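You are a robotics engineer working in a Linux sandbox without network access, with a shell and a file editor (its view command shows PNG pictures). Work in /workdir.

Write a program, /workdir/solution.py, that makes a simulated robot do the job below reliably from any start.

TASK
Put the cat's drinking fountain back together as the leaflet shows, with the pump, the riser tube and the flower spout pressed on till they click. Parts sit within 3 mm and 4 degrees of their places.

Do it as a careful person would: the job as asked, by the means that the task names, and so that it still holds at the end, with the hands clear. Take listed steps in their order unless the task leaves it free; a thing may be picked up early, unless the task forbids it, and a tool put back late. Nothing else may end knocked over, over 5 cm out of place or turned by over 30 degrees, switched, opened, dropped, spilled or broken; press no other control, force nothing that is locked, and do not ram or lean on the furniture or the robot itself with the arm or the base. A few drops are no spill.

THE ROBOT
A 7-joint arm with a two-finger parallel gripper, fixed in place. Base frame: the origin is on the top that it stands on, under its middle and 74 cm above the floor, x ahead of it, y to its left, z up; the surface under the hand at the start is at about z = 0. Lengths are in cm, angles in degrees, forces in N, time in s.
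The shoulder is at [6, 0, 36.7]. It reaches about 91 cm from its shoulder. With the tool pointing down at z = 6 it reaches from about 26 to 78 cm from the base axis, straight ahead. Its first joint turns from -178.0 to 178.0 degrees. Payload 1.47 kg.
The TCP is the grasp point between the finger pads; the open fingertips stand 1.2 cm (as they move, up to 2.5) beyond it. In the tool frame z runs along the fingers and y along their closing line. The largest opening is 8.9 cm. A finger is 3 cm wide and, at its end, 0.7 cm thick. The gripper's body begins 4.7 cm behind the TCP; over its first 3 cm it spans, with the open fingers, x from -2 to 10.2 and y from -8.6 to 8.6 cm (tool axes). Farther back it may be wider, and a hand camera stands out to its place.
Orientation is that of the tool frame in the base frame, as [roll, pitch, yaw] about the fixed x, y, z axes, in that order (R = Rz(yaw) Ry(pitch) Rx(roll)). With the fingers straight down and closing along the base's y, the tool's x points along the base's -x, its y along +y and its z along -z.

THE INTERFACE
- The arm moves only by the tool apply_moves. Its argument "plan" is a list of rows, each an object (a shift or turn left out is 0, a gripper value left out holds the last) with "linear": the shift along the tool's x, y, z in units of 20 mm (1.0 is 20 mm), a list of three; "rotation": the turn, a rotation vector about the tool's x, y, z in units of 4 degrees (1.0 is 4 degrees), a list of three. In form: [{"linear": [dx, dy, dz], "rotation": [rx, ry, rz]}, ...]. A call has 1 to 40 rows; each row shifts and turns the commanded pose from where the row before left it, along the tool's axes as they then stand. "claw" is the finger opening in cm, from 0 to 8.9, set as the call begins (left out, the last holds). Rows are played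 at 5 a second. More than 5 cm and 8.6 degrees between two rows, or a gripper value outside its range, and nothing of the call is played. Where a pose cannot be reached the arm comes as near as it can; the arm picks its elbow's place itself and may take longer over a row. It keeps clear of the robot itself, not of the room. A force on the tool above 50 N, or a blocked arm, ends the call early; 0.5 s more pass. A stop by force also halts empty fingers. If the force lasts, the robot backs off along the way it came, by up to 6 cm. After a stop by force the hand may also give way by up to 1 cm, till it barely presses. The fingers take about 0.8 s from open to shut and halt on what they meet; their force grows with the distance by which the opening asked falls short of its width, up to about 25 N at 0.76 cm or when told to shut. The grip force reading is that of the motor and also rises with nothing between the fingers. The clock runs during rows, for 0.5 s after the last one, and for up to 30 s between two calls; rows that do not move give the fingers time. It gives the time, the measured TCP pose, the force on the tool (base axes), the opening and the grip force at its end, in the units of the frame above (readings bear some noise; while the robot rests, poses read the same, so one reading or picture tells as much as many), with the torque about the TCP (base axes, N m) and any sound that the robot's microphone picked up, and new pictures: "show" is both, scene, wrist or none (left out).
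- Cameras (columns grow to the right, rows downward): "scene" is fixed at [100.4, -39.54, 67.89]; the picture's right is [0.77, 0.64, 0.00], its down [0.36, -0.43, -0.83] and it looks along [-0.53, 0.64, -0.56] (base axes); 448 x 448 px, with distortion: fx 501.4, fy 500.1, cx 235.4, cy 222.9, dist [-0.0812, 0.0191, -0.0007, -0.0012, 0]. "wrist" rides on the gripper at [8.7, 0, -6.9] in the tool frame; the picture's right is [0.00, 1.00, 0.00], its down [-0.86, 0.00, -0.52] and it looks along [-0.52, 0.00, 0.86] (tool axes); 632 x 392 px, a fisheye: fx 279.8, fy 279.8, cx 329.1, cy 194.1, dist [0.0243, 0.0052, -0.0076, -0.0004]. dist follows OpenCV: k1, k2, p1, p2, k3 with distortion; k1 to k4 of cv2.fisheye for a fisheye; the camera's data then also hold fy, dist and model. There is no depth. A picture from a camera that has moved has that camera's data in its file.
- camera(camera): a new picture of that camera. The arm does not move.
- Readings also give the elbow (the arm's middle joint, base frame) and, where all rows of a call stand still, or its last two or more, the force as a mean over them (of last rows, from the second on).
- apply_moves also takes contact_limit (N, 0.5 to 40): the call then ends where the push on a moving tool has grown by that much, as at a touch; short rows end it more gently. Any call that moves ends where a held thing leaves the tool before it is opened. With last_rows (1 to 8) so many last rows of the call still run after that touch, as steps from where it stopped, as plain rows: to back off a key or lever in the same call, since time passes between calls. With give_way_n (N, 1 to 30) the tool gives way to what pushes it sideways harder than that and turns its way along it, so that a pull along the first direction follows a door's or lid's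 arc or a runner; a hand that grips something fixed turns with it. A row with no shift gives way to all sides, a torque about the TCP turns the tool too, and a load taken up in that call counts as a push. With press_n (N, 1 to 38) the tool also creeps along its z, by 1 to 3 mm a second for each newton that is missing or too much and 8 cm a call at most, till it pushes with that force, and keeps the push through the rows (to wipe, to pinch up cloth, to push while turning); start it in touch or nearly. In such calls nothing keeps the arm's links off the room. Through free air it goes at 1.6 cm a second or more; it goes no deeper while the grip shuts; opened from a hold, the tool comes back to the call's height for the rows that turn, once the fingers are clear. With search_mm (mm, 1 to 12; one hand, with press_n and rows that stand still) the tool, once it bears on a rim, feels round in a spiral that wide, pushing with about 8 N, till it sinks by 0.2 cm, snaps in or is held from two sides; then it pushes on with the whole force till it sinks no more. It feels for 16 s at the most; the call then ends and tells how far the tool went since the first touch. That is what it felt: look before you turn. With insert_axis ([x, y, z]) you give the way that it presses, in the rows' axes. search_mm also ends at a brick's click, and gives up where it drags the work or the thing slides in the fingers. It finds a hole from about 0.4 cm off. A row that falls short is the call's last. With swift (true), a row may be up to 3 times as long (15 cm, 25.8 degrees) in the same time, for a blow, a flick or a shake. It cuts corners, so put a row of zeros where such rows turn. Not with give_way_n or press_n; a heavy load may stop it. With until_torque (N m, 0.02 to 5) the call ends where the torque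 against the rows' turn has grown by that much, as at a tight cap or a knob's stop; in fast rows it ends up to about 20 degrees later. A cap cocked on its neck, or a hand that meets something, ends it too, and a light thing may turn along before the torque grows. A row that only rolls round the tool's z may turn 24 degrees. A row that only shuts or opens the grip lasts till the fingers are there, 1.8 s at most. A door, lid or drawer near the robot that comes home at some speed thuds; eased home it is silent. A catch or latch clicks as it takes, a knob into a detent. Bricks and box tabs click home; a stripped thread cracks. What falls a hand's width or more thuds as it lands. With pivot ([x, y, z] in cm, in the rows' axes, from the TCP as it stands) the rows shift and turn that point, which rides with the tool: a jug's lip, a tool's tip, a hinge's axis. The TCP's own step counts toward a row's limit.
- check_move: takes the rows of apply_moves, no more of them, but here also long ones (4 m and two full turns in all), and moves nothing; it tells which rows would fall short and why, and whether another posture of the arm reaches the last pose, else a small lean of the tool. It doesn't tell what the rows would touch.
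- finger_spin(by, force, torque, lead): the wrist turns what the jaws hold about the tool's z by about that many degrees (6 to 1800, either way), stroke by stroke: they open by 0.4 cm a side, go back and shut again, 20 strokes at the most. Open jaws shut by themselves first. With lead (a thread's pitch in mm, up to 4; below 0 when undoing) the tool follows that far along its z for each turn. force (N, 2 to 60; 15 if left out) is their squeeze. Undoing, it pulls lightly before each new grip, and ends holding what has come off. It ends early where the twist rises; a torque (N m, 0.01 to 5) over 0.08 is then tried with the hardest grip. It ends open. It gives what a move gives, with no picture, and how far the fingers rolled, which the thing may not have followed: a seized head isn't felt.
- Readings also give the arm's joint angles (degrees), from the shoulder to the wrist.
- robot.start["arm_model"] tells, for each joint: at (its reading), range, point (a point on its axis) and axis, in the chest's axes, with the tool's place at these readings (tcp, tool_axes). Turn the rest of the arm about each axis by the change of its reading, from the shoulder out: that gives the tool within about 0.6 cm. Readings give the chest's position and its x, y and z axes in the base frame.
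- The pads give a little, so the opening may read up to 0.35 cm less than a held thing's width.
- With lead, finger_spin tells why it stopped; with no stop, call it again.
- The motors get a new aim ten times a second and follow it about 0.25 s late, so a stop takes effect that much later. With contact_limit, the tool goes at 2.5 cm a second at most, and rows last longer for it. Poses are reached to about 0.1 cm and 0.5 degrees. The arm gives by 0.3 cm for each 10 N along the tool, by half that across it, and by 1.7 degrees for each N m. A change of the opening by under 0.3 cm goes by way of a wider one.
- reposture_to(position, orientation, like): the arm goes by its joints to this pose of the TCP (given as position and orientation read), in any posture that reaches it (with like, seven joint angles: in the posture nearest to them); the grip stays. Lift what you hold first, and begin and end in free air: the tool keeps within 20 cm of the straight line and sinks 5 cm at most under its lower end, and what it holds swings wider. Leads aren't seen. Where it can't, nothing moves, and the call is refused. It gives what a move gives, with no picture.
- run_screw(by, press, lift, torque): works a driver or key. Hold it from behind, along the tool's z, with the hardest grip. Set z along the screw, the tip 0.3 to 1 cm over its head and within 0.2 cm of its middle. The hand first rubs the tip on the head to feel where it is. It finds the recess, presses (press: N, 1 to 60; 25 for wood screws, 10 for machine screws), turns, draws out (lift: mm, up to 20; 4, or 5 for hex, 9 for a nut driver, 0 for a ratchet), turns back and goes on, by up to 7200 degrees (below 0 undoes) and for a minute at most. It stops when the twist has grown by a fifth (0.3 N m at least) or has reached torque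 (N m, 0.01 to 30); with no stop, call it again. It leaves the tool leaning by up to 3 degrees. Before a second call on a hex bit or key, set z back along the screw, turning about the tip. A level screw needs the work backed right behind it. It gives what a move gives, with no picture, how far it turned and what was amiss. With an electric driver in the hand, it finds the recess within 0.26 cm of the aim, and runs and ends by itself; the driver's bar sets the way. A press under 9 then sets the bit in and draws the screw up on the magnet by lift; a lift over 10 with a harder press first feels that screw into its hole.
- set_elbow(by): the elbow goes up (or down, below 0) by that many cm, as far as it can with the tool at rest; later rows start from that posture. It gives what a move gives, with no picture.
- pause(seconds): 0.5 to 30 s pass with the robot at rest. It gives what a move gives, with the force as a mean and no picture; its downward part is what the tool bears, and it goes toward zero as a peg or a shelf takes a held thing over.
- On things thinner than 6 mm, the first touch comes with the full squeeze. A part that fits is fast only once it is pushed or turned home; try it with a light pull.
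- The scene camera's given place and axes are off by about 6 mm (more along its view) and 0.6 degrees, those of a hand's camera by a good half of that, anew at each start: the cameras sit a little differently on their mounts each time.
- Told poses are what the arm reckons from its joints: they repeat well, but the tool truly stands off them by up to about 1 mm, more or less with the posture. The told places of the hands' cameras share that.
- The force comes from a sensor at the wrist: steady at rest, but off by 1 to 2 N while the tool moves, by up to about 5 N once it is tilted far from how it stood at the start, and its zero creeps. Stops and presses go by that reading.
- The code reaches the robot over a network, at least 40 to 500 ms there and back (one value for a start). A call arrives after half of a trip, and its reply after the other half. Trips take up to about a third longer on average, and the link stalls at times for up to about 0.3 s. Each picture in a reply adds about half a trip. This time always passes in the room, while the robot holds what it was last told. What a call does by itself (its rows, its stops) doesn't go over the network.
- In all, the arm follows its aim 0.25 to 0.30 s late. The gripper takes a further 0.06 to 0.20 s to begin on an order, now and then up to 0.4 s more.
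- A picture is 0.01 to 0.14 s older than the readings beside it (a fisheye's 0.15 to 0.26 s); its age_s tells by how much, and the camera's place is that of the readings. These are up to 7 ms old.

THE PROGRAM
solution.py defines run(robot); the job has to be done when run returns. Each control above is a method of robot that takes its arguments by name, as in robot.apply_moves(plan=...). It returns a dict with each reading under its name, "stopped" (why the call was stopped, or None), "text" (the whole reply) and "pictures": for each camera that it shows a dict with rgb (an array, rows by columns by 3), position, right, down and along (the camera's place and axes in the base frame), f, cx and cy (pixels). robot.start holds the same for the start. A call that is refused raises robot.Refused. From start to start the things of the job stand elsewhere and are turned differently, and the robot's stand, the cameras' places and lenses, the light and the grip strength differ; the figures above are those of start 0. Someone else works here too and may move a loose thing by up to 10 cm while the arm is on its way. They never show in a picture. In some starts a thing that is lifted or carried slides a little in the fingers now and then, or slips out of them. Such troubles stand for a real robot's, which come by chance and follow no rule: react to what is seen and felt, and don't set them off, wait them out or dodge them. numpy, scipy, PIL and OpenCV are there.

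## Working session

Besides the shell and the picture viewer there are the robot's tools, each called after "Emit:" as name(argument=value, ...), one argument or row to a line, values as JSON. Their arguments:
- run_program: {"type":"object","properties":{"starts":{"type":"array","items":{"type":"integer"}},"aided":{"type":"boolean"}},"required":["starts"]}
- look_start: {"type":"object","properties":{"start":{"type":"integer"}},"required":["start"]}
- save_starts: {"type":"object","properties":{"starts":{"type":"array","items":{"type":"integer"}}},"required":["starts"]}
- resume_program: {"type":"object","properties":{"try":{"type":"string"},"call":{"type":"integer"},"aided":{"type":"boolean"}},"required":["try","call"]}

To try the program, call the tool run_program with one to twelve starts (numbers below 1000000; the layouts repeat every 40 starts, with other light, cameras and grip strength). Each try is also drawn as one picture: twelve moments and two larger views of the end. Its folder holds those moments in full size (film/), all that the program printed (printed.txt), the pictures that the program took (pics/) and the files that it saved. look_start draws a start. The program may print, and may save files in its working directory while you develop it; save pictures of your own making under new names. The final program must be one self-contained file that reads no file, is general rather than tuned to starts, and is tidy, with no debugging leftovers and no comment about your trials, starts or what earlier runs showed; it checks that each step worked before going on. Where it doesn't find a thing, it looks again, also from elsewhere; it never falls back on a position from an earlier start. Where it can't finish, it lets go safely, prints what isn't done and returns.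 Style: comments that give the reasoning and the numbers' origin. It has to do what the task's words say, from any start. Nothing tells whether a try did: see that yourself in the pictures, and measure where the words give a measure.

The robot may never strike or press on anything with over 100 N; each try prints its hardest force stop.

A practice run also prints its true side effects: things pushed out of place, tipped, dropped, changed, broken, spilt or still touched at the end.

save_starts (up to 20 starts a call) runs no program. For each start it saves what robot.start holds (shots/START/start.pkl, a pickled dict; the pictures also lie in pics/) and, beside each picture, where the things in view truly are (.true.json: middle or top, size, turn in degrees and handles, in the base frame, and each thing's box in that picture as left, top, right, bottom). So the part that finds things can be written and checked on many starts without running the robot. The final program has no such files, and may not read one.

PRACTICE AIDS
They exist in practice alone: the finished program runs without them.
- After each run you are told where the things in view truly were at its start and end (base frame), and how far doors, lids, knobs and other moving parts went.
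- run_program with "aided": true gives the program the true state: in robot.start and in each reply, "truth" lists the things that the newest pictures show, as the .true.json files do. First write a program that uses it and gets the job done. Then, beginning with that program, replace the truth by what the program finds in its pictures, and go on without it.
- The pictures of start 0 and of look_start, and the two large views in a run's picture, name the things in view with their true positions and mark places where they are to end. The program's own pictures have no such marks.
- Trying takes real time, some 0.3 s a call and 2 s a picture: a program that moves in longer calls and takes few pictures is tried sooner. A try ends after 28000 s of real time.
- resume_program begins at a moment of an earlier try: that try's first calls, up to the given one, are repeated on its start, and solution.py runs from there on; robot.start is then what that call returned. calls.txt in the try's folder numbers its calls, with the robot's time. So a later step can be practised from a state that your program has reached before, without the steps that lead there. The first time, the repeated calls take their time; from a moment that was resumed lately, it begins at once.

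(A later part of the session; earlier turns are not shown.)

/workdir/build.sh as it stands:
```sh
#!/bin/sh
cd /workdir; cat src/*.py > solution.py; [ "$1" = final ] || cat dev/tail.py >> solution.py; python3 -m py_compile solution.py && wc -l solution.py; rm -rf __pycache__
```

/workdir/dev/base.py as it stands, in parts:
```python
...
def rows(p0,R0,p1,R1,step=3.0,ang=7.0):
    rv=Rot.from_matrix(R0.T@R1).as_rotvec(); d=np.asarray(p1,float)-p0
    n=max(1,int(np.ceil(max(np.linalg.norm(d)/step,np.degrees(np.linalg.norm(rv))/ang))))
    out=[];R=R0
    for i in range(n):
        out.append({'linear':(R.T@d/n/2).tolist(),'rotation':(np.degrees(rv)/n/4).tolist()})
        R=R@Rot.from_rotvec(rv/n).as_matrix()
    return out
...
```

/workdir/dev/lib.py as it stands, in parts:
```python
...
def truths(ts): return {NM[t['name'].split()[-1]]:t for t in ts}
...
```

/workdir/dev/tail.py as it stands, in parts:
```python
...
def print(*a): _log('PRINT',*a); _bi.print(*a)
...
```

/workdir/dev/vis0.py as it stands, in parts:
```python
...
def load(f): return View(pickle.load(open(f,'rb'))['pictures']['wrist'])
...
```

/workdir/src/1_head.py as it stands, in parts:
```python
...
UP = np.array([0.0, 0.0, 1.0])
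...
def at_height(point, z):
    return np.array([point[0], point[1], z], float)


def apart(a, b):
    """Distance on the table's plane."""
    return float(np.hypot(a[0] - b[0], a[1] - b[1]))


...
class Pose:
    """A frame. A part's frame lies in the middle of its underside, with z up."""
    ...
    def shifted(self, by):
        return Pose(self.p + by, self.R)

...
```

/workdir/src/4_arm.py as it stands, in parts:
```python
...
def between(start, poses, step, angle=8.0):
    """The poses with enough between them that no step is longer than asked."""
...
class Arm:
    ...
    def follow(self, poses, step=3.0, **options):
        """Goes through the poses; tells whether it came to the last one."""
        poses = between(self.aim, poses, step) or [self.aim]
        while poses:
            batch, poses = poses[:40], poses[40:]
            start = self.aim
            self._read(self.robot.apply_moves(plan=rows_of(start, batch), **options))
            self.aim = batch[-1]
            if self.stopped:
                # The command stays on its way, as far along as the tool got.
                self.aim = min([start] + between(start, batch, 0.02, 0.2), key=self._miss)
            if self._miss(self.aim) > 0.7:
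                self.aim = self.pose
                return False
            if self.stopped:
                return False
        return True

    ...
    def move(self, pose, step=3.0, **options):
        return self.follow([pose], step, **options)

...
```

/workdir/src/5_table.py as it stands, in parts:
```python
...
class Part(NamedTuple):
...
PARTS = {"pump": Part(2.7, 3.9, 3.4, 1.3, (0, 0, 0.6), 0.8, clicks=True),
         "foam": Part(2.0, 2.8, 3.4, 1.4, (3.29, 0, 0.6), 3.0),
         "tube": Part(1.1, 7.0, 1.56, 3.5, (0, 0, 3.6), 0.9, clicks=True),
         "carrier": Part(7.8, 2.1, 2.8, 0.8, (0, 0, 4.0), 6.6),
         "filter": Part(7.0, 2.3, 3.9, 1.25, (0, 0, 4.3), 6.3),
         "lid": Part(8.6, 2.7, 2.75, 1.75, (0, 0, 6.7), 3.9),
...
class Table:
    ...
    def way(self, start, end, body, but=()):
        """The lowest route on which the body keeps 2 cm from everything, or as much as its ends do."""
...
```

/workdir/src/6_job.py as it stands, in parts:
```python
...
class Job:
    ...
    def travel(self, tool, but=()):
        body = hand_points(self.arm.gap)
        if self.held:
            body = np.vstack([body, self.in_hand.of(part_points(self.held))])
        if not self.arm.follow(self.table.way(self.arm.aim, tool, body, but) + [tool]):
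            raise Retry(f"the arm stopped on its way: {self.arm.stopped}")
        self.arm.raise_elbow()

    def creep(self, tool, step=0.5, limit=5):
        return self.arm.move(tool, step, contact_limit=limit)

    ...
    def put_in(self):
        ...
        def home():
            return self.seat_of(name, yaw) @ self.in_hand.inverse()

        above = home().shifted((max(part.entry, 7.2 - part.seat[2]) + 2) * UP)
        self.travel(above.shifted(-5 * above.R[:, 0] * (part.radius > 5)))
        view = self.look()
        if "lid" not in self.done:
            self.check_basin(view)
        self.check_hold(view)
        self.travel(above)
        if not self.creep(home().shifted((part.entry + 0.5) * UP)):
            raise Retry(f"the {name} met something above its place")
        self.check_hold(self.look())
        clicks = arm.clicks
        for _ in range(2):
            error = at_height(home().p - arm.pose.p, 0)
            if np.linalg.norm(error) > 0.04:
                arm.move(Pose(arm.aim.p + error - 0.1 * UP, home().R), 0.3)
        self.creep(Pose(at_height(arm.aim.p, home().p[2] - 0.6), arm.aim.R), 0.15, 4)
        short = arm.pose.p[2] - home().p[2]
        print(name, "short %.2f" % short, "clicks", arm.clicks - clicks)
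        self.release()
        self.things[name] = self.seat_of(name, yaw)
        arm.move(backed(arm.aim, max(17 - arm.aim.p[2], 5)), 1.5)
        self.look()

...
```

```bash
cd /workdir && sed -n '42,400p' runs/011_start10/log.txt | sed 's/ T \[[^]]*\]//; s/stopped in row.*/STOP/; s/contact_limit/cl/' | grep -v "pic [0-9]" | cut -c1-170 | head -230
```

```text
> take pump
> choose_grasp pump
  #20 check every row is in reach
    grasp spin 52 pitch 0 r 54.6
  #21 apply 1 {'claw': 5.4} t 36.2 [47.1, 8.49, 14.98] F [0.2, 0.2, -0.2] gap 5.4 J [-25, 129]
  #22 apply 30  t 42.9 [47.13, 35.91, 12.79] F [0.1, 0.1, 0.3] gap 5.4 J [16, -43]
    fit pump 1 sup 1.00 at [47.16 35.89  0.  ] moved [0.03 0.01 0.  ] [ 0.    0.   -0.33] err [-0.04 -0.01 -0.05] yaw 1.1 tilt 0.0/0
  #24 apply 10 {'cl': 5} t 45.8 [47.15, 35.86, 7.9] F [0.2, 0.2, 0.2] gap 5.4 J [14, -41]
    fit pump 1 sup 1.00 at [47.23 35.9   0.  ] moved [0.07 0.01 0.  ] [ 0.    0.   -0.65] err [ 0.03 -0.   -0.05] yaw 0.4 tilt 0.0/0
  #26 apply 9 {'cl': 5} t 48.4 [47.3, 35.91, 3.69] F [0.1, 0.1, 0.0] gap 5.4 J [12, -40]
    fit pump 1 sup 0.97 at [47.25 35.83  0.  ] moved [ 0.03 -0.06  0.  ] [0.   0.   0.29] err [ 0.05 -0.07 -0.05] yaw 0.7 tilt 0.0/0
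  #28 apply 1 {'claw': 0.0} t 49.8 [47.31, 35.9, 3.71] F [0.4, 0.2, 0.2] gap 3.4 J [12, -40]
    fit pump 1 sup 0.97 at [47.29 35.84  0.  ] moved [0.04 0.   0.  ] [ 0.    0.   -0.44] err [-0.01 -0.06 -0.05] yaw 0.3 tilt 0.0/0
  #30 apply 3  t 51.4 [47.24, 35.88, 6.73] F [-0.1, 0.2, -0.7] gap 3.4 J [14, -40]
    fit pump 1 sup 1.00 at [47.24 35.86  3.  ] moved [ 0.03  0.04 -0.02] [ 0.2  -0.02 -0.27] err [ 0.05 -0.05 -0.05] yaw 0.1 tilt 0.2/0
> put_in
  #32 apply 21  t 56.5 [47.1, 8.36, 12.87] F [0.2, 0.1, -0.5] gap 3.4 J [-10, 47]
    fit basin 1 sup 0.86 at [47.12  8.48  0.  ] moved [-0.01  0.03  0.  ] [0.   0.   0.17] err [ 0.02 -0.02 -0.  ] yaw 0.5 tilt 0.0/0
    fit pump 1 sup 1.00 at [47.09  8.38  9.16] moved [ 0.02 -0.01  0.03] [0.22 0.24 0.09] err [-0.    0.07  0.01] yaw 0.6 tilt 0.4/0
  #34 apply 1  t 57.6 [47.09, 8.36, 12.84] F [0.3, 0.2, -0.5] gap 3.4 J [-10, 47]
  #35 apply 15 {'cl': 5} t 61.2 [47.13, 8.39, 5.56] F [-0.2, -0.1, -0.7] gap 3.4 J [-7, 43]
    fit pump 1 sup 0.69 at [47.09  8.44  1.84] moved [-0.06  0.05 -0.01] [0.29 0.29 0.41] err [-0.01  0.03 -0.01] yaw 1.0 tilt 0.3/0
  #37 apply 1  t 62.3 [47.22, 8.5, 5.42] F [0.2, 0.1, -0.6] gap 3.4 J [-7, 44]
  #38 apply 1  t 63.1 [47.07, 8.44, 5.39] F [0.0, 0.2, -0.7] gap 3.4 J [-7, 44]
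  #39 apply 12 {'cl': 4} t 65.6 [47.09, 8.48, 4.33] F [1.1, 1.0, -3.2] gap 3.4 J [-6, 43] heard: snap STOP
PRINT pump short 0.01 clicks 1
> release
  #40 apply 1 {'claw': 4.3} t 66.7 [47.07, 8.43, 4.38] F [0.2, 0.1, -0.1] gap 4.31 J [-7, 44]
  #41 apply 9  t 69.2 [47.03, 8.51, 17.12] F [0.1, 0.1, -0.1] gap 4.31 J [-13, 51]
> install foam
> take foam
> choose_grasp foam
  #43 check every row is in reach
    grasp spin -62 pitch 0 r 57.5
  #44 apply 1 {'claw': 5.4} t 70.7 [47.05, 8.5, 17.1] F [0.1, 0.1, -0.1] gap 5.4 J [-13, 51]
  #45 apply 9  t 73.2 [62.35, 12.87, 12.97] F [0.1, 0.1, 0.1] gap 5.4 J [-10, 55]
    fit foam 1 sup 0.98 at [61.87 13.33  0.  ] moved [-0.04 -0.12  0.  ] [ 0.    0.   -0.13] err [-0.03 -0.07 -0.  ] yaw 0.7 tilt 0.0/0
  #47 apply 13 {'cl': 5} t 76.6 [62.27, 12.81, 6.82] F [0.2, 0.2, -0.1] gap 5.4 J [-9, 54]
    fit foam 1 sup 1.00 at [61.92 13.43  0.  ] moved [0.04 0.1  0.  ] [0.   0.   0.31] err [ 0.02  0.03 -0.  ] yaw 1.0 tilt 0.0/0
  #49 apply 6 {'cl': 5} t 78.6 [62.35, 12.94, 3.98] F [0.3, -0.1, 0.0] gap 5.4 J [-8, 54]
    fit foam 1 sup 0.92 at [61.84 13.37  0.  ] moved [-0.08 -0.06  0.  ] [0.   0.   0.29] err [-0.06 -0.03 -0.  ] yaw 1.3 tilt 0.0/0
  #51 apply 1 {'claw': 3.0} t 80.6 [62.32, 12.92, 3.95] F [0.3, 0.0, 0.1] gap 3.4 J [-8, 54]
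    fit foam 1 sup 1.00 at [61.81 13.44  0.  ] moved [-0.03  0.07  0.  ] [ 0.    0.   -0.27] err [-0.09  0.04 -0.  ] yaw 0.0 tilt 0.0/0
  #53 apply 3  t 82.1 [62.25, 12.89, 6.91] F [0.1, 0.1, 0.1] gap 3.4 J [-9, 54]
    fit foam 1 sup 1.00 at [61.74 13.43  2.95] moved [ 0.    0.03 -0.02] [ 0.17  0.13 -0.01] err [-0.16  0.03 -0.05] yaw 0.0 tilt 0.2/0
> put_in
  #55 apply 9  t 84.7 [50.14, 5.9, 13.26] F [0.1, 0.3, 0.1] gap 3.4 J [-11, 43]
    fit basin 1 sup 0.84 at [47.06  8.39  0.  ] moved [-0.06 -0.09  0.  ] [ 0.    0.   -0.11] err [-0.04 -0.11 -0.  ] yaw 0.4 tilt 0.0/0
    fit foam 1 sup 1.00 at [49.57  6.32  9.29] moved [-0.01 -0.04 -0.01] [-0.04 -0.01  0.01] err [-0.03  0.02 -0.01] yaw 0.3 tilt 0.1/0
  #57 apply 1  t 85.7 [50.17, 5.91, 13.28] F [0.3, 0.3, -0.1] gap 3.4 J [-11, 43]
  #58 apply 11 {'cl': 5} t 88.6 [50.1, 5.78, 8.21] F [0.2, 0.1, -0.3] gap 3.4 J [-9, 40]
    fit foam 1 sup 0.95 at [49.49  6.19  4.24] moved [-0.03 -0.01 -0.  ] [ 0.    0.02 -0.01] err [-0.11 -0.01 -0.06] yaw 0.3 tilt 0.1/0
  #60 apply 1  t 89.5 [50.19, 5.99, 8.1] F [-0.2, 0.0, -0.1] gap 3.4 J [-9, 40]
  #61 apply 1  t 90.4 [50.24, 5.83, 7.98] F [-0.1, 0.3, 0.0] gap 3.4 J [-9, 40]
  #62 apply 26 {'cl': 4} t 95.3 [50.18, 5.82, 5.13] F [-0.1, 0.3, 0.2] gap 3.4 J [-7, 39] STOP
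PRINT foam short 0.55 clicks 0
> release
  #63 apply 1 {'claw': 4.3} t 96.4 [50.17, 5.82, 5.12] F [0.0, 0.2, -0.1] gap 4.31 J [-7, 39]
  #64 apply 8  t 98.7 [50.13, 5.78, 16.92] F [-0.1, 0.4, -0.4] gap 4.31 J [-12, 44]
> install tube
> take tube
> choose_grasp tube
  #66 check every row is in reach
    grasp spin -33 pitch 0 r 38.2
  #67 apply 1 {'claw': 3.56} t 100.5 [50.14, 5.82, 16.9] F [0.1, 0.3, -0.1] gap 3.51 J [-12, 44]
  #68 apply 9  t 102.9 [38.03, 20.76, 15.03] F [-0.4, -0.1, 0.0] gap 3.51 J [1, 34]
    fit tube 1 sup 0.95 at [38.08 20.79  0.  ] moved [-0.04  0.06  0.  ] [ 0.  0. -0.] err [-0.02 -0.11 -0.  ] yaw 0.0 tilt 0.0/0
  #70 apply 9 {'cl': 5} t 105.6 [38.1, 20.81, 11.01] F [0.1, -0.1, 0.0] gap 3.51 J [1, 34]
    fit tube 1 sup 0.98 at [38.11 20.87  0.  ] moved [0.03 0.07 0.  ] [ 0.  0. -0.] err [ 0.01 -0.03 -0.  ] yaw -0.0 tilt 0.0/0
  #72 apply 11 {'cl': 5} t 108.6 [38.08, 20.91, 6.07] F [0.2, 0.2, 0.1] gap 3.51 J [1, 35]
    fit tube 1 sup 0.76 at [38.13 20.85  0.  ] moved [ 0.03 -0.02  0.  ] [0.   0.   0.01] err [ 0.03 -0.05 -0.  ] yaw 0.0 tilt 0.0/0
> spot tube
    locate tube sup 0.76 at [38.13 20.85  0.  ] from [38.23 20.78  0.  ] err [ 0.03 -0.05  0.  ] yaw 0.0 tilt 0.0/0
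  #74 apply 1 {'claw': 0.0} t 110.1 [38.07, 20.92, 6.08] F [0.4, 0.1, 0.2] gap 1.6 J [1, 35]
    fit tube 1 sup 0.70 at [38.14 20.85  0.  ] moved [0.01 0.   0.  ] [0. 0. 0.] err [ 0.04 -0.05  0.  ] yaw 0.0 tilt 0.0/0
  #76 apply 3  t 111.5 [38.04, 20.9, 9.08] F [0.2, 0.1, -0.3] gap 1.6 J [1, 34]
    fit tube 1 sup 0.78 at [38.12 20.86  3.  ] moved [ 0.02  0.03 -0.  ] [ 0.08  0.11 -0.  ] err [ 0.03 -0.05 -0.  ] yaw 0.0 tilt 0.2/0
> put_in
  #78 apply 10  t 114.3 [46.84, 8.49, 15.35] F [-0.3, 0.0, -0.1] gap 1.6 J [-6, 0]
    fit basin 1 sup 0.75 at [47.12  8.41  0.  ] moved [0.06 0.02 0.  ] [0.   0.   0.03] err [ 0.02 -0.09 -0.  ] yaw 0.4 tilt 0.0/0
    fit tube 1 sup 0.45 at [46.93  8.45  9.28] moved [-0.03 -0.01  0.01] [ 0.05 -0.22 -0.  ] err [ 0.01 -0.06 -0.02] yaw 0.1 tilt 0.3/0
  #80 apply 1  t 115.3 [46.85, 8.45, 15.34] F [0.1, 0.1, -0.2] gap 1.6 J [-6, 0]
  #81 apply 9 {'cl': 5} t 117.8 [47.01, 8.46, 11.1] F [0.0, 0.0, -0.1] gap 1.6 J [-5, -1]
    fit tube 1 sup 0.30 at [47.05  8.44  5.03] moved [-0.05  0.02  0.  ] [ 0.01 -0.04  0.  ] err [-0.07 -0.06  0.03] yaw 0.1 tilt 0.4/0
  #83 apply 1  t 118.8 [47.1, 8.41, 11.0] F [-0.2, 0.0, -0.1] gap 1.6 J [-5, -2]
  #84 apply 13 {'cl': 4} t 121.7 [47.06, 8.46, 9.69] F [-1.1, 1.1, -1.5] gap 1.6 J [-5, -2] heard: snap STOP
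PRINT tube short 0.02 clicks 1
> release
  #85 apply 1 {'claw': 2.46} t 123.0 [47.1, 8.45, 9.74] F [0.1, 0.1, 0.0] gap 2.49 J [-5, -1]
  #86 apply 5  t 124.6 [47.1, 8.49, 17.11] F [0.0, 0.2, -0.1] gap 2.49 J [-6, 1]
> install carrier
> take carrier
> choose_grasp carrier
  #88 check every row is in reach
    grasp spin -2 pitch 0 r 66.4
  #89 apply 1 {'claw': 4.8} t 126.4 [47.09, 8.5, 17.06] F [-0.1, -0.1, -0.2] gap 4.77 J [-6, 1]
  #90 apply 13  t 129.6 [66.5, 27.37, 12.43] F [0.3, 0.0, 0.6] gap 4.77 J [0, 2]
    fit carrier 1 sup 0.88 at [66.48 27.25  0.  ] moved [ 0.01 -0.13  0.  ] [0.   0.   0.14] err [-0.12 -0.05  0.05] yaw -0.1 tilt 0.0/0
  #92 apply 13 {'cl': 5} t 133.1 [66.46, 27.26, 6.04] F [-0.1, 0.6, -0.3] gap 4.77 J [0, 2]
    fit carrier 1 sup 0.96 at [66.51 27.3   0.  ] moved [0.03 0.04 0.  ] [0.   0.   0.04] err [-0.09 -0.    0.05] yaw -0.0 tilt 0.0/0
  #94 apply 6 {'cl': 5} t 135.1 [66.55, 27.33, 3.25] F [-0.3, -0.1, 0.2] gap 4.77 J [0, 2]
    fit carrier 1 sup 0.95 at [66.52 27.28  0.  ] moved [ 0.01 -0.02  0.  ] [ 0.    0.   -0.01] err [-0.08 -0.02  0.05] yaw -0.1 tilt 0.0/0
  #96 apply 1 {'claw': 0.0} t 137.1 [66.53, 27.29, 3.29] F [-0.3, 0.1, -0.1] gap 3.0 J [0, 2]
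    fit carrier 1 sup 0.88 at [66.47 27.23  0.  ] moved [-0.05 -0.05  0.  ] [ 0.    0.   -0.02] err [-0.03 -0.07  0.05] yaw -0.1 tilt 0.0/0
  #98 apply 3  t 138.5 [66.49, 27.3, 6.19] F [-0.2, 0.0, -0.9] gap 3.0 J [0, 2]
    fit carrier 1 sup 0.93 at [66.49 27.23  2.9 ] moved [ 0.06 -0.    0.  ] [ 0.05 -0.19  0.06] err [-0.02 -0.07  0.05] yaw -0.0 tilt 0.1/0
> put_in
  #100 apply 17  t 142.9 [42.14, 8.11, 15.94] F [0.1, 0.2, -0.7] gap 3.0 J [-5, 7]
    fit basin 1 sup 0.20 at [47.11  8.46  0.  ] moved [-0.    0.05  0.  ] [ 0.    0.   -0.01] err [ 0.01 -0.04 -0.  ] yaw 0.4 tilt 0.0/0
    fit carrier 1 sup 0.89 at [42.08  8.07 12.62] moved [-0.04  0.02 -0.03] [ 0.07  0.14 -0.02] err [-0.02 -0.03  0.07] yaw 0.5 tilt 0.2/0
  #102 apply 3  t 144.3 [47.17, 8.53, 15.88] F [-0.2, 0.1, -0.6] gap 3.0 J [-5, 5]
  #103 apply 3 {'cl': 5} t 145.6 [47.15, 8.55, 14.44] F [0.2, 0.3, -0.5] gap 3.0 J [-5, 5]
    fit carrier 1 sup 0.90 at [47.09  8.5  11.13] moved [ 0.01 -0.02  0.01] [-0.01 -0.01 -0.02] err [-0.01 -0.01  0.08] yaw 0.4 tilt 0.2/0
  #105 apply 1  t 146.7 [47.21, 8.39, 14.31] F [-0.2, -0.1, -0.6] gap 3.0 J [-5, 5]
  #106 apply 1  t 147.5 [47.15, 8.55, 14.15] F [0.0, 0.1, -0.3] gap 3.0 J [-5, 5]
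  #107 apply 40 {'cl': 4} t 156.2 [47.16, 8.51, 8.2] F [0.0, 0.2, -0.6] gap 3.0 J [-4, 4]
  #108 apply 11 {'cl': 4} t 158.3 [47.21, 8.49, 7.5] F [0.1, 0.1, 0.5] gap 3.0 J [-3, 3] STOP
PRINT carrier short 0.19 clicks 0
> release
  #109 apply 1 {'claw': 3.7} t 159.9 [47.11, 8.55, 7.51] F [0.0, -0.1, -0.1] gap 3.72 J [-3, 4]
  #110 apply 7  t 161.9 [47.18, 8.49, 17.06] F [-0.1, 0.2, -0.3] gap 3.72 J [-5, 6]
> install filter
> take filter
> choose_grasp filter
  #112 check every row is in reach
    grasp spin 2 pitch 0 r 26.0
  #113 apply 1 {'claw': 5.9} t 163.7 [47.18, 8.49, 17.03] F [-0.1, -0.1, -0.2] gap 5.93 J [-5, 6]
  #114 apply 23  t 169.0 [19.94, -21.76, 12.71] F [-0.2, -0.3, 0.0] gap 5.93 J [-33, 13]
    fit filter 1 sup 1.00 at [ 19.86 -21.83   0.  ] moved [-0.25  0.06  0.  ] [0.   0.   0.08] err [-0.04 -0.03 -0.05] yaw 0.5 tilt 0.0/0
  #116 apply 13 {'cl': 5} t 172.5 [19.86, -21.76, 6.23] F [0.0, -0.1, 0.0] gap 5.93 J [-15, -32]
    fit filter 1 sup 0.95 at [ 19.84 -21.81   0.  ] moved [-0.01  0.01  0.  ] [ 0.    0.   -0.11] err [-0.06 -0.01 -0.05] yaw 0.4 tilt 0.0/0
  #118 apply 6 {'cl': 5} t 174.6 [19.83, -21.69, 3.75] F [-0.1, -0.1, 0.1] gap 5.93 J [9, -46]
    fit filter 1 sup 0.90 at [ 19.85 -21.82   0.  ] moved [ 0.01 -0.01  0.  ] [0.   0.   0.13] err [-0.05 -0.02 -0.05] yaw 0.6 tilt 0.0/0
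  #120 apply 1 {'claw': 0.0} t 176.8 [19.81, -21.7, 3.77] F [-0.3, -0.2, 0.1] gap 3.8 J [9, -46]
    fit filter 1 sup 0.88 at [ 19.89 -21.8    0.  ] moved [0.04 0.02 0.  ] [0.   0.   0.02] err [-0.01 -0.   -0.05] yaw 0.6 tilt 0.0/0
  #122 apply 3  t 178.2 [19.81, -21.74, 6.75] F [-0.1, -0.3, -0.4] gap 3.8 J [-21, -27]
    fit filter 1 sup 0.92 at [ 19.87 -21.85   3.01] moved [-0.02 -0.01  0.03] [0.27 0.18 0.09] err [-0.03  0.04  0.06] yaw 0.7 tilt 0.3/0
> put_in
  #124 apply 23  t 183.8 [41.99, 8.1, 16.36] F [-0.1, -0.2, -0.3] gap 3.8 J [-22, 8]
    fit basin 1 sup 0.24 at [47.13  8.44  0.  ] moved [0.01 0.03 0.  ] [0. 0. 0.] err [ 0.03 -0.06 -0.  ] yaw 0.4 tilt 0.0/0
    fit filter 1 sup 0.66 at [42.06  8.05 12.59] moved [-0.06 -0.03 -0.03] [0.01 0.02 0.03] err [-0.03 -0.04  0.04] yaw 0.5 tilt 0.3/0
  #126 apply 3  t 185.3 [46.98, 8.48, 16.38] F [-0.1, 0.2, -0.5] gap 3.8 J [-22, 3]
  #127 apply 3 {'cl': 5} t 186.5 [47.04, 8.49, 14.97] F [0.0, 0.2, -0.5] gap 3.8 J [-21, 2]
    fit filter 1 sup 0.66 at [47.12  8.46 11.19] moved [ 0.01  0.01 -0.01] [-0.05 -0.06 -0.07] err [-0.08 -0.04  0.04] yaw 0.3 tilt 0.2/0
  #129 apply 1  t 187.6 [47.03, 8.5, 14.83] F [-0.2, 0.1, -0.3] gap 3.8 J [-21, 2]
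  #130 apply 1  t 188.4 [46.98, 8.36, 14.74] F [-0.1, 0.1, -0.7] gap 3.8 J [-21, 2]
  #131 apply 40 {'cl': 4} t 197.1 [47.09, 8.38, 8.76] F [0.0, 0.1, -0.2] gap 3.8 J [-16, -4]
  #132 apply 8 {'cl': 4} t 198.9 [47.08, 8.4, 8.26] F [-0.1, -0.2, 0.6] gap 3.8 J [-15, -4] STOP
PRINT filter short 0.18 clicks 0
> release
  #133 apply 1 {'claw': 4.8} t 200.1 [47.07, 8.4, 8.25] F [0.0, 0.0, 0.0] gap 4.81 J [-15, -4]
  #134 apply 6  t 202.0 [47.06, 8.37, 17.02] F [0.0, 0.0, -0.1] gap 4.81 J [-21, 4]
> install lid
> take lid
> choose_grasp lid
  #136 check every row is in reach
    grasp spin 7 pitch 0 r 39.5
  #137 apply 1 {'claw': 4.75} t 203.3 [47.03, 8.37, 16.99] F [0.1, 0.0, 0.2] gap 4.81 J [-21, 4]
  #138 apply 12  t 206.4 [42.6, -14.85, 13.2] F [0.3, -0.3, -0.1] gap 4.81 J [-33, -16]
    fit lid 1 sup 1.00 at [ 42.4  -14.96   0.  ] moved [-0.2  -0.15  0.  ] [0.   0.   0.03] err [-0.   -0.16 -0.05] yaw 0.3 tilt 0.0/0
  #140 apply 14 {'cl': 5} t 210.0 [42.45, -14.89, 6.71] F [0.0, 0.0, 0.3] gap 4.81 J [-23, -29]
    fit lid 1 sup 0.98 at [ 42.41 -14.86   0.  ] moved [0.01 0.1  0.  ] [0.   0.   0.01] err [ 0.01 -0.06 -0.05] yaw 0.3 tilt 0.0/0
  #142 apply 5 {'cl': 5} t 211.9 [42.47, -14.79, 4.26] F [0.0, 0.1, 0.1] gap 4.81 J [-18, -33]
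    fit lid 1 sup 0.93 at [ 42.45 -14.83   0.  ] moved [0.04 0.03 0.  ] [ 0.    0.   -0.01] err [ 0.05 -0.03 -0.05] yaw 0.3 tilt 0.0/0
  #144 apply 1 {'claw': 0.0} t 213.3 [42.47, -14.78, 4.28] F [-0.2, -0.3, 0.7] gap 2.79 J [-18, -32]
    fit lid 1 sup 0.94 at [ 42.44 -14.8    0.  ] moved [-0.01  0.03  0.  ] [ 0.   0.  -0.1] err [ 0.04 -0.   -0.05] yaw 0.2 tilt 0.0/0
  #146 apply 3  t 214.9 [42.44, -14.72, 7.22] F [0.1, -0.2, -1.2] gap 2.79 J [-24, -28]
    fit lid 1 sup 0.92 at [ 42.38 -14.75   2.95] moved [-0.03 -0.01  0.01] [-0.01 -0.06  0.  ] err [-0.03 -0.05  0.  ] yaw 0.2 tilt 0.1/0
> put_in
  #148 apply 14  t 218.7 [42.33, 8.13, 16.84] F [0.4, 0.1, -0.9] gap 2.79 J [-19, 8]
    fit basin 1 sup 0.13 at [47.18  8.55  0.  ] moved [0.06 0.14 0.  ] [0. 0. 0.] err [ 0.08  0.05 -0.  ] yaw 0.4 tilt 0.0/0
    fit lid 1 sup 0.83 at [42.23  8.07 12.55] moved [-0.05 -0.   -0.02] [ 0.13 -0.14  0.02] err [-0.07 -0.03  0.  ] yaw 0.4 tilt 0.2/0
  #150 apply 3  t 220.2 [47.28, 8.59, 16.82] F [0.2, -0.2, -1.1] gap 2.79 J [-19, 3]
  #151 apply 3 {'cl': 5} t 221.4 [47.37, 8.54, 15.38] F [0.0, -0.1, -1.1] gap 2.79 J [-18, 2]
    fit lid 1 sup 0.93 at [47.31  8.48 11.1 ] moved [ 0.03 -0.    0.01] [-0.09  0.11  0.01] err [-0.09 -0.02 -0.05] yaw 0.4 tilt 0.2/0
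  #153 apply 1  t 222.5 [47.15, 8.49, 15.26] F [-0.2, 0.3, -1.0] gap 2.79 J [-18, 2]
  #154 apply 33 {'cl': 4} t 229.4 [47.21, 8.52, 10.98] F [0.1, -0.3, 1.0] gap 2.79 J [-19, -3] STOP
PRINT lid short -0.00 clicks 0
> release
  #155 apply 1 {'claw': 3.65} t 230.7 [47.21, 8.52, 10.98] F [0.1, 0.0, 0.2] gap 3.65 J [-19, -3]
  #156 apply 5  t 232.3 [47.16, 8.45, 17.09] F [0.1, 0.2, 0.3] gap 3.65 J [-22, 3]
> install flower
> take flower
> choose_grasp flower
  #158 check every row is in reach
    grasp spin -39 pitch 0 r 52.1
  #159 apply 1 {'claw': 6.5} t 234.1 [47.16, 8.45, 17.05] F [0.1, 0.1, 0.1] gap 6.52 J [-22, 3]
  #160 apply 9  t 236.6 [58.09, -2.18, 12.15] F [-0.1, -0.4, 0.4] gap 6.52 J [-26, 24]
    fit flower 1 sup 1.00 at [57.91 -2.48  0.  ] moved [-0.1  -0.21  0.  ] [ 0.    0.   -0.13] err [ 0.01 -0.18 -0.05] yaw 0.8 tilt 0.0/0
  #162 apply 12 {'cl': 5} t 239.8 [58.02, -2.44, 6.58] F [0.2, 0.1, 0.3] gap 6.52 J [-22, 20]
    fit flower 1 sup 1.00 at [57.95 -2.34  0.  ] moved [0.04 0.14 0.  ] [ 0.    0.   -0.29] err [ 0.05 -0.04 -0.05] yaw 0.5 tilt 0.0/0
  #164 apply 7 {'cl': 5} t 242.1 [58.02, -2.31, 3.11] F [-0.1, -0.1, 0.3] gap 6.52 J [-20, 19]
    fit flower 1 sup 0.92 at [57.93 -2.41  0.  ] moved [-0.02 -0.07  0.  ] [0.   0.   1.04] err [ 0.03 -0.11 -0.05] yaw 1.5 tilt 0.0/0
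  #166 apply 1 {'claw': 0.0} t 244.4 [58.02, -2.3, 3.13] F [0.0, -0.2, 0.4] gap 4.45 J [-20, 19]
    fit flower 1 sup 0.95 at [57.96 -2.33  0.  ] moved [0.03 0.09 0.  ] [0.   0.   1.32] err [-0.04 -0.03 -0.05] yaw 2.8 tilt 0.0/1
  #168 apply 3  t 245.9 [58.08, -2.28, 6.14] F [0.0, 0.0, 0.1] gap 4.45 J [-22, 21]
    fit flower 1 sup 0.75 at [57.96 -2.28  3.01] moved [-0.06  0.02  0.  ] [-0.05 -0.07 -0.09] err [-0.04  0.02 -0.04] yaw 1.9 tilt 0.1/1
> put_in
  #170 apply 12  t 249.1 [47.32, 8.57, 15.7] F [-0.1, 0.2, 0.1] gap 4.45 J [-18, -10]
    fit flower 1 sup 0.68 at [47.23  8.45 12.58] moved [-0.03 -0.01  0.01] [ 0.11 -0.26 -0.03] err [-0.08 -0.05  0.03] yaw 2.4 tilt 0.2/1
  #172 apply 1  t 250.2 [47.36, 8.55, 15.7] F [-0.1, -0.1, 0.1] gap 4.45 J [-18, -10]
  #173 apply 4 {'cl': 5} t 251.6 [47.39, 8.52, 14.19] F [0.0, -0.2, 0.3] gap 4.45 J [-17, -11]
    fit flower 1 sup 0.73 at [47.31  8.45 11.08] moved [0.01 0.04 0.01] [ 0.09 -0.11 -0.01] err [ 0.   -0.06  0.03] yaw 2.3 tilt 0.3/1
  #175 apply 1  t 252.6 [47.15, 8.52, 14.07] F [0.0, -0.1, 0.0] gap 4.45 J [-17, -11]
  #176 apply 1  t 253.5 [47.27, 8.49, 13.99] F [0.0, 0.0, 0.1] gap 4.45 J [-17, -11]
  #177 apply 12 {'cl': 4} t 256.0 [47.18, 8.44, 12.92] F [0.7, 0.1, -2.1] gap 4.45 J [-17, -11] heard: snap STOP
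PRINT flower short 0.01 clicks 1
> release
  #178 apply 1 {'claw': 5.4} t 257.1 [47.22, 8.54, 13.03] F [0.1, 0.0, 0.5] gap 5.4 J [-17, -12]
  #179 apply 4  t 258.5 [47.27, 8.55, 18.01] F [0.3, -0.1, 0.1] gap 5.4 J [-18, -8]
END calls 180 pics 64 real 336
```

View /workdir/runs/011_start10/film.png

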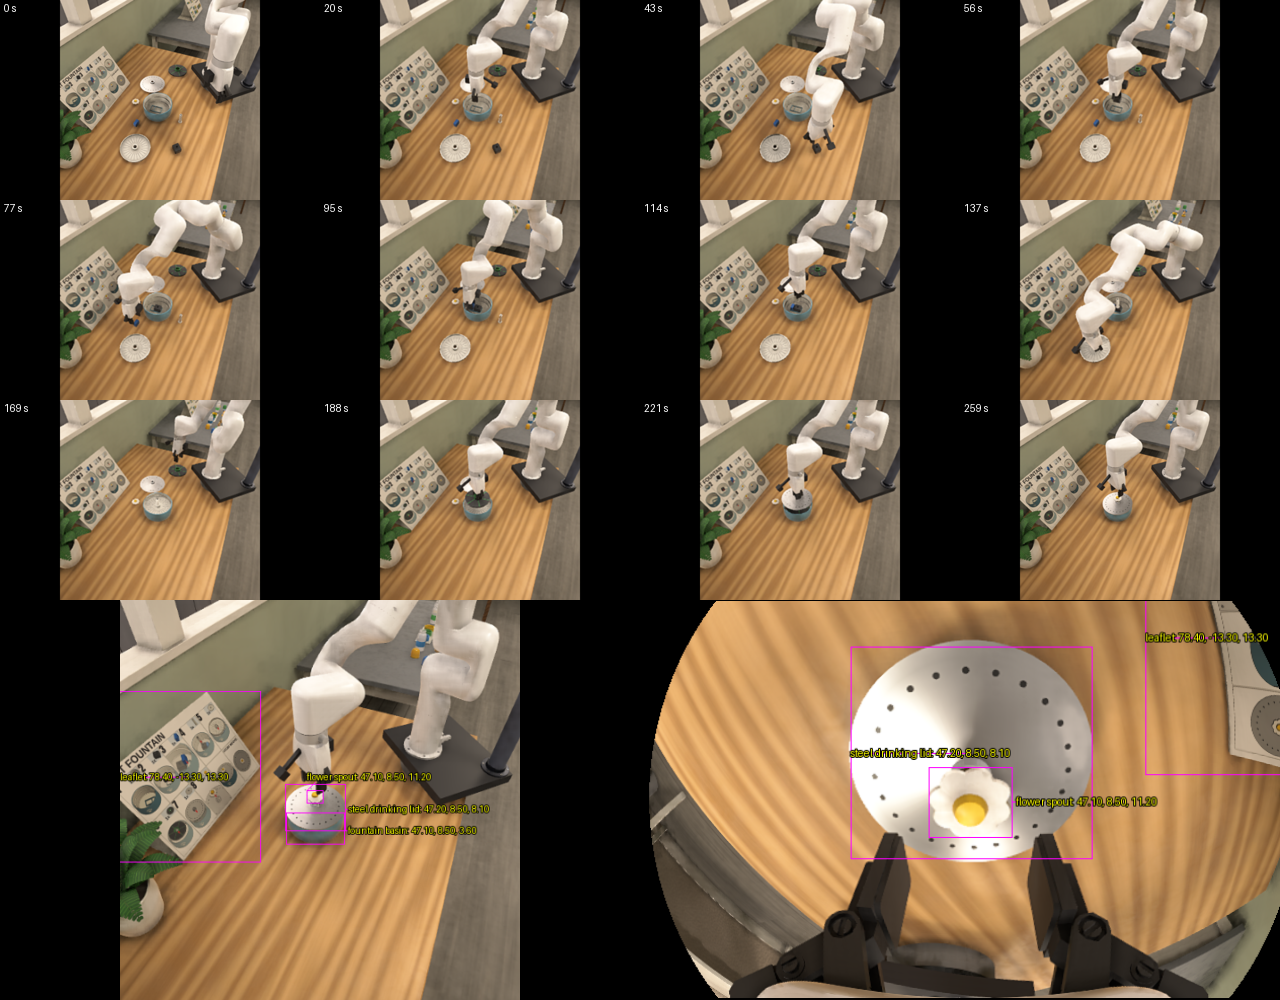

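```bash
cd /workdir/dev && python3 - <<'EOF'
from lib import *
fs=sorted(glob.glob('/workdir/runs/011_start10/p*.pkl'))
last={}
for f in fs:
    r=pickle.load(open(f,'rb')); T=truths(r['truth'])
    for n,t in T.items():
        if n in PARTS and r['held']!=n and apart(t['centre'],(47.1,8.5))<4:
            k=(tuple(t['centre']),t['yaw'],t['tilt'],tuple(t['foot_top_z']))
            if last.get(n)!=k: print(f[-8:],n,k); last[n]=k
EOF
cd /workdir && python3 - <<'EOF'
p='/workdir/src/4_arm.py'; s=open(p).read()
s=s.replace("""        poses = between(self.aim, poses, step) or [self.aim]
""","""        # The arm lags by 0.3 s and a picture by 0.25 s, so each move ends with two still rows.
        poses = between(self.aim, poses, step) + 2 * poses[-1:]
""")
open(p,'w').write(s)
p='/workdir/src/6_job.py'; s=open(p).read()
s=s.replace("""        for _ in range(2):
            error = at_height(home().p - arm.pose.p, 0)
            if np.linalg.norm(error) > 0.04:
                arm.move(Pose(arm.aim.p + error - 0.1 * UP, home().R), 0.3)
        self.creep(Pose(at_height(arm.aim.p, home().p[2] - 0.6), arm.aim.R), 0.15, 4)
""","""        arm.follow([home().shifted((part.entry + 0.25) * UP), home().shifted(-0.6 * UP)], 0.15, contact_limit=4)
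""").replace("self.table.way(self.arm.aim, tool, body, but) + [tool]","self.table.way(self.arm.aim, tool, body, but)")
s=s.replace("""        self.travel(above)
        if not self.creep(home().shifted((part.entry + 0.5) * UP)):""","""        if not arm.follow([above, home().shifted((part.entry + 0.7) * UP)], 0.5, contact_limit=5):""")
open(p,'w').write(s)
p='/workdir/src/5_table.py'; s=open(p).read()
s=s.replace("Part(7.8, 2.1, 2.8, 0.8, (0, 0, 4.0), 6.6)","Part(7.8, 2.0, 3.0, 0.8, (0, 0, 4.2), 6.4)").replace("(0, 0, 4.3), 6.3)","(0, 0, 4.5), 6.1)")
open(p,'w').write(s)
EOF
./build.sh
```

```text
p016.pkl pump ((47.1, 8.5, 2.6), 140.0, 0, (0.6, 4.5))
p024.pkl foam ((49.6, 6.3, 2.0), 140.0, 0, (0.6, 3.4))
p032.pkl tube ((47.1, 8.5, 7.1), -9.0, 0, (3.6, 10.6))
p040.pkl carrier ((47.1, 8.5, 5.2), -145.0, 0, (4.2, 6.2))
p048.pkl carrier ((47.2, 8.4, 5.2), -145.0, 0, (4.2, 6.2))
p048.pkl filter ((47.2, 8.4, 5.7), -100.0, 0, (4.5, 6.8))
p056.pkl lid ((47.2, 8.5, 8.1), -115.0, 0, (6.7, 9.4))
p064.pkl flower ((47.1, 8.5, 11.2), -87.0, 0, (9.8, 12.5))
1034 solution.py
```

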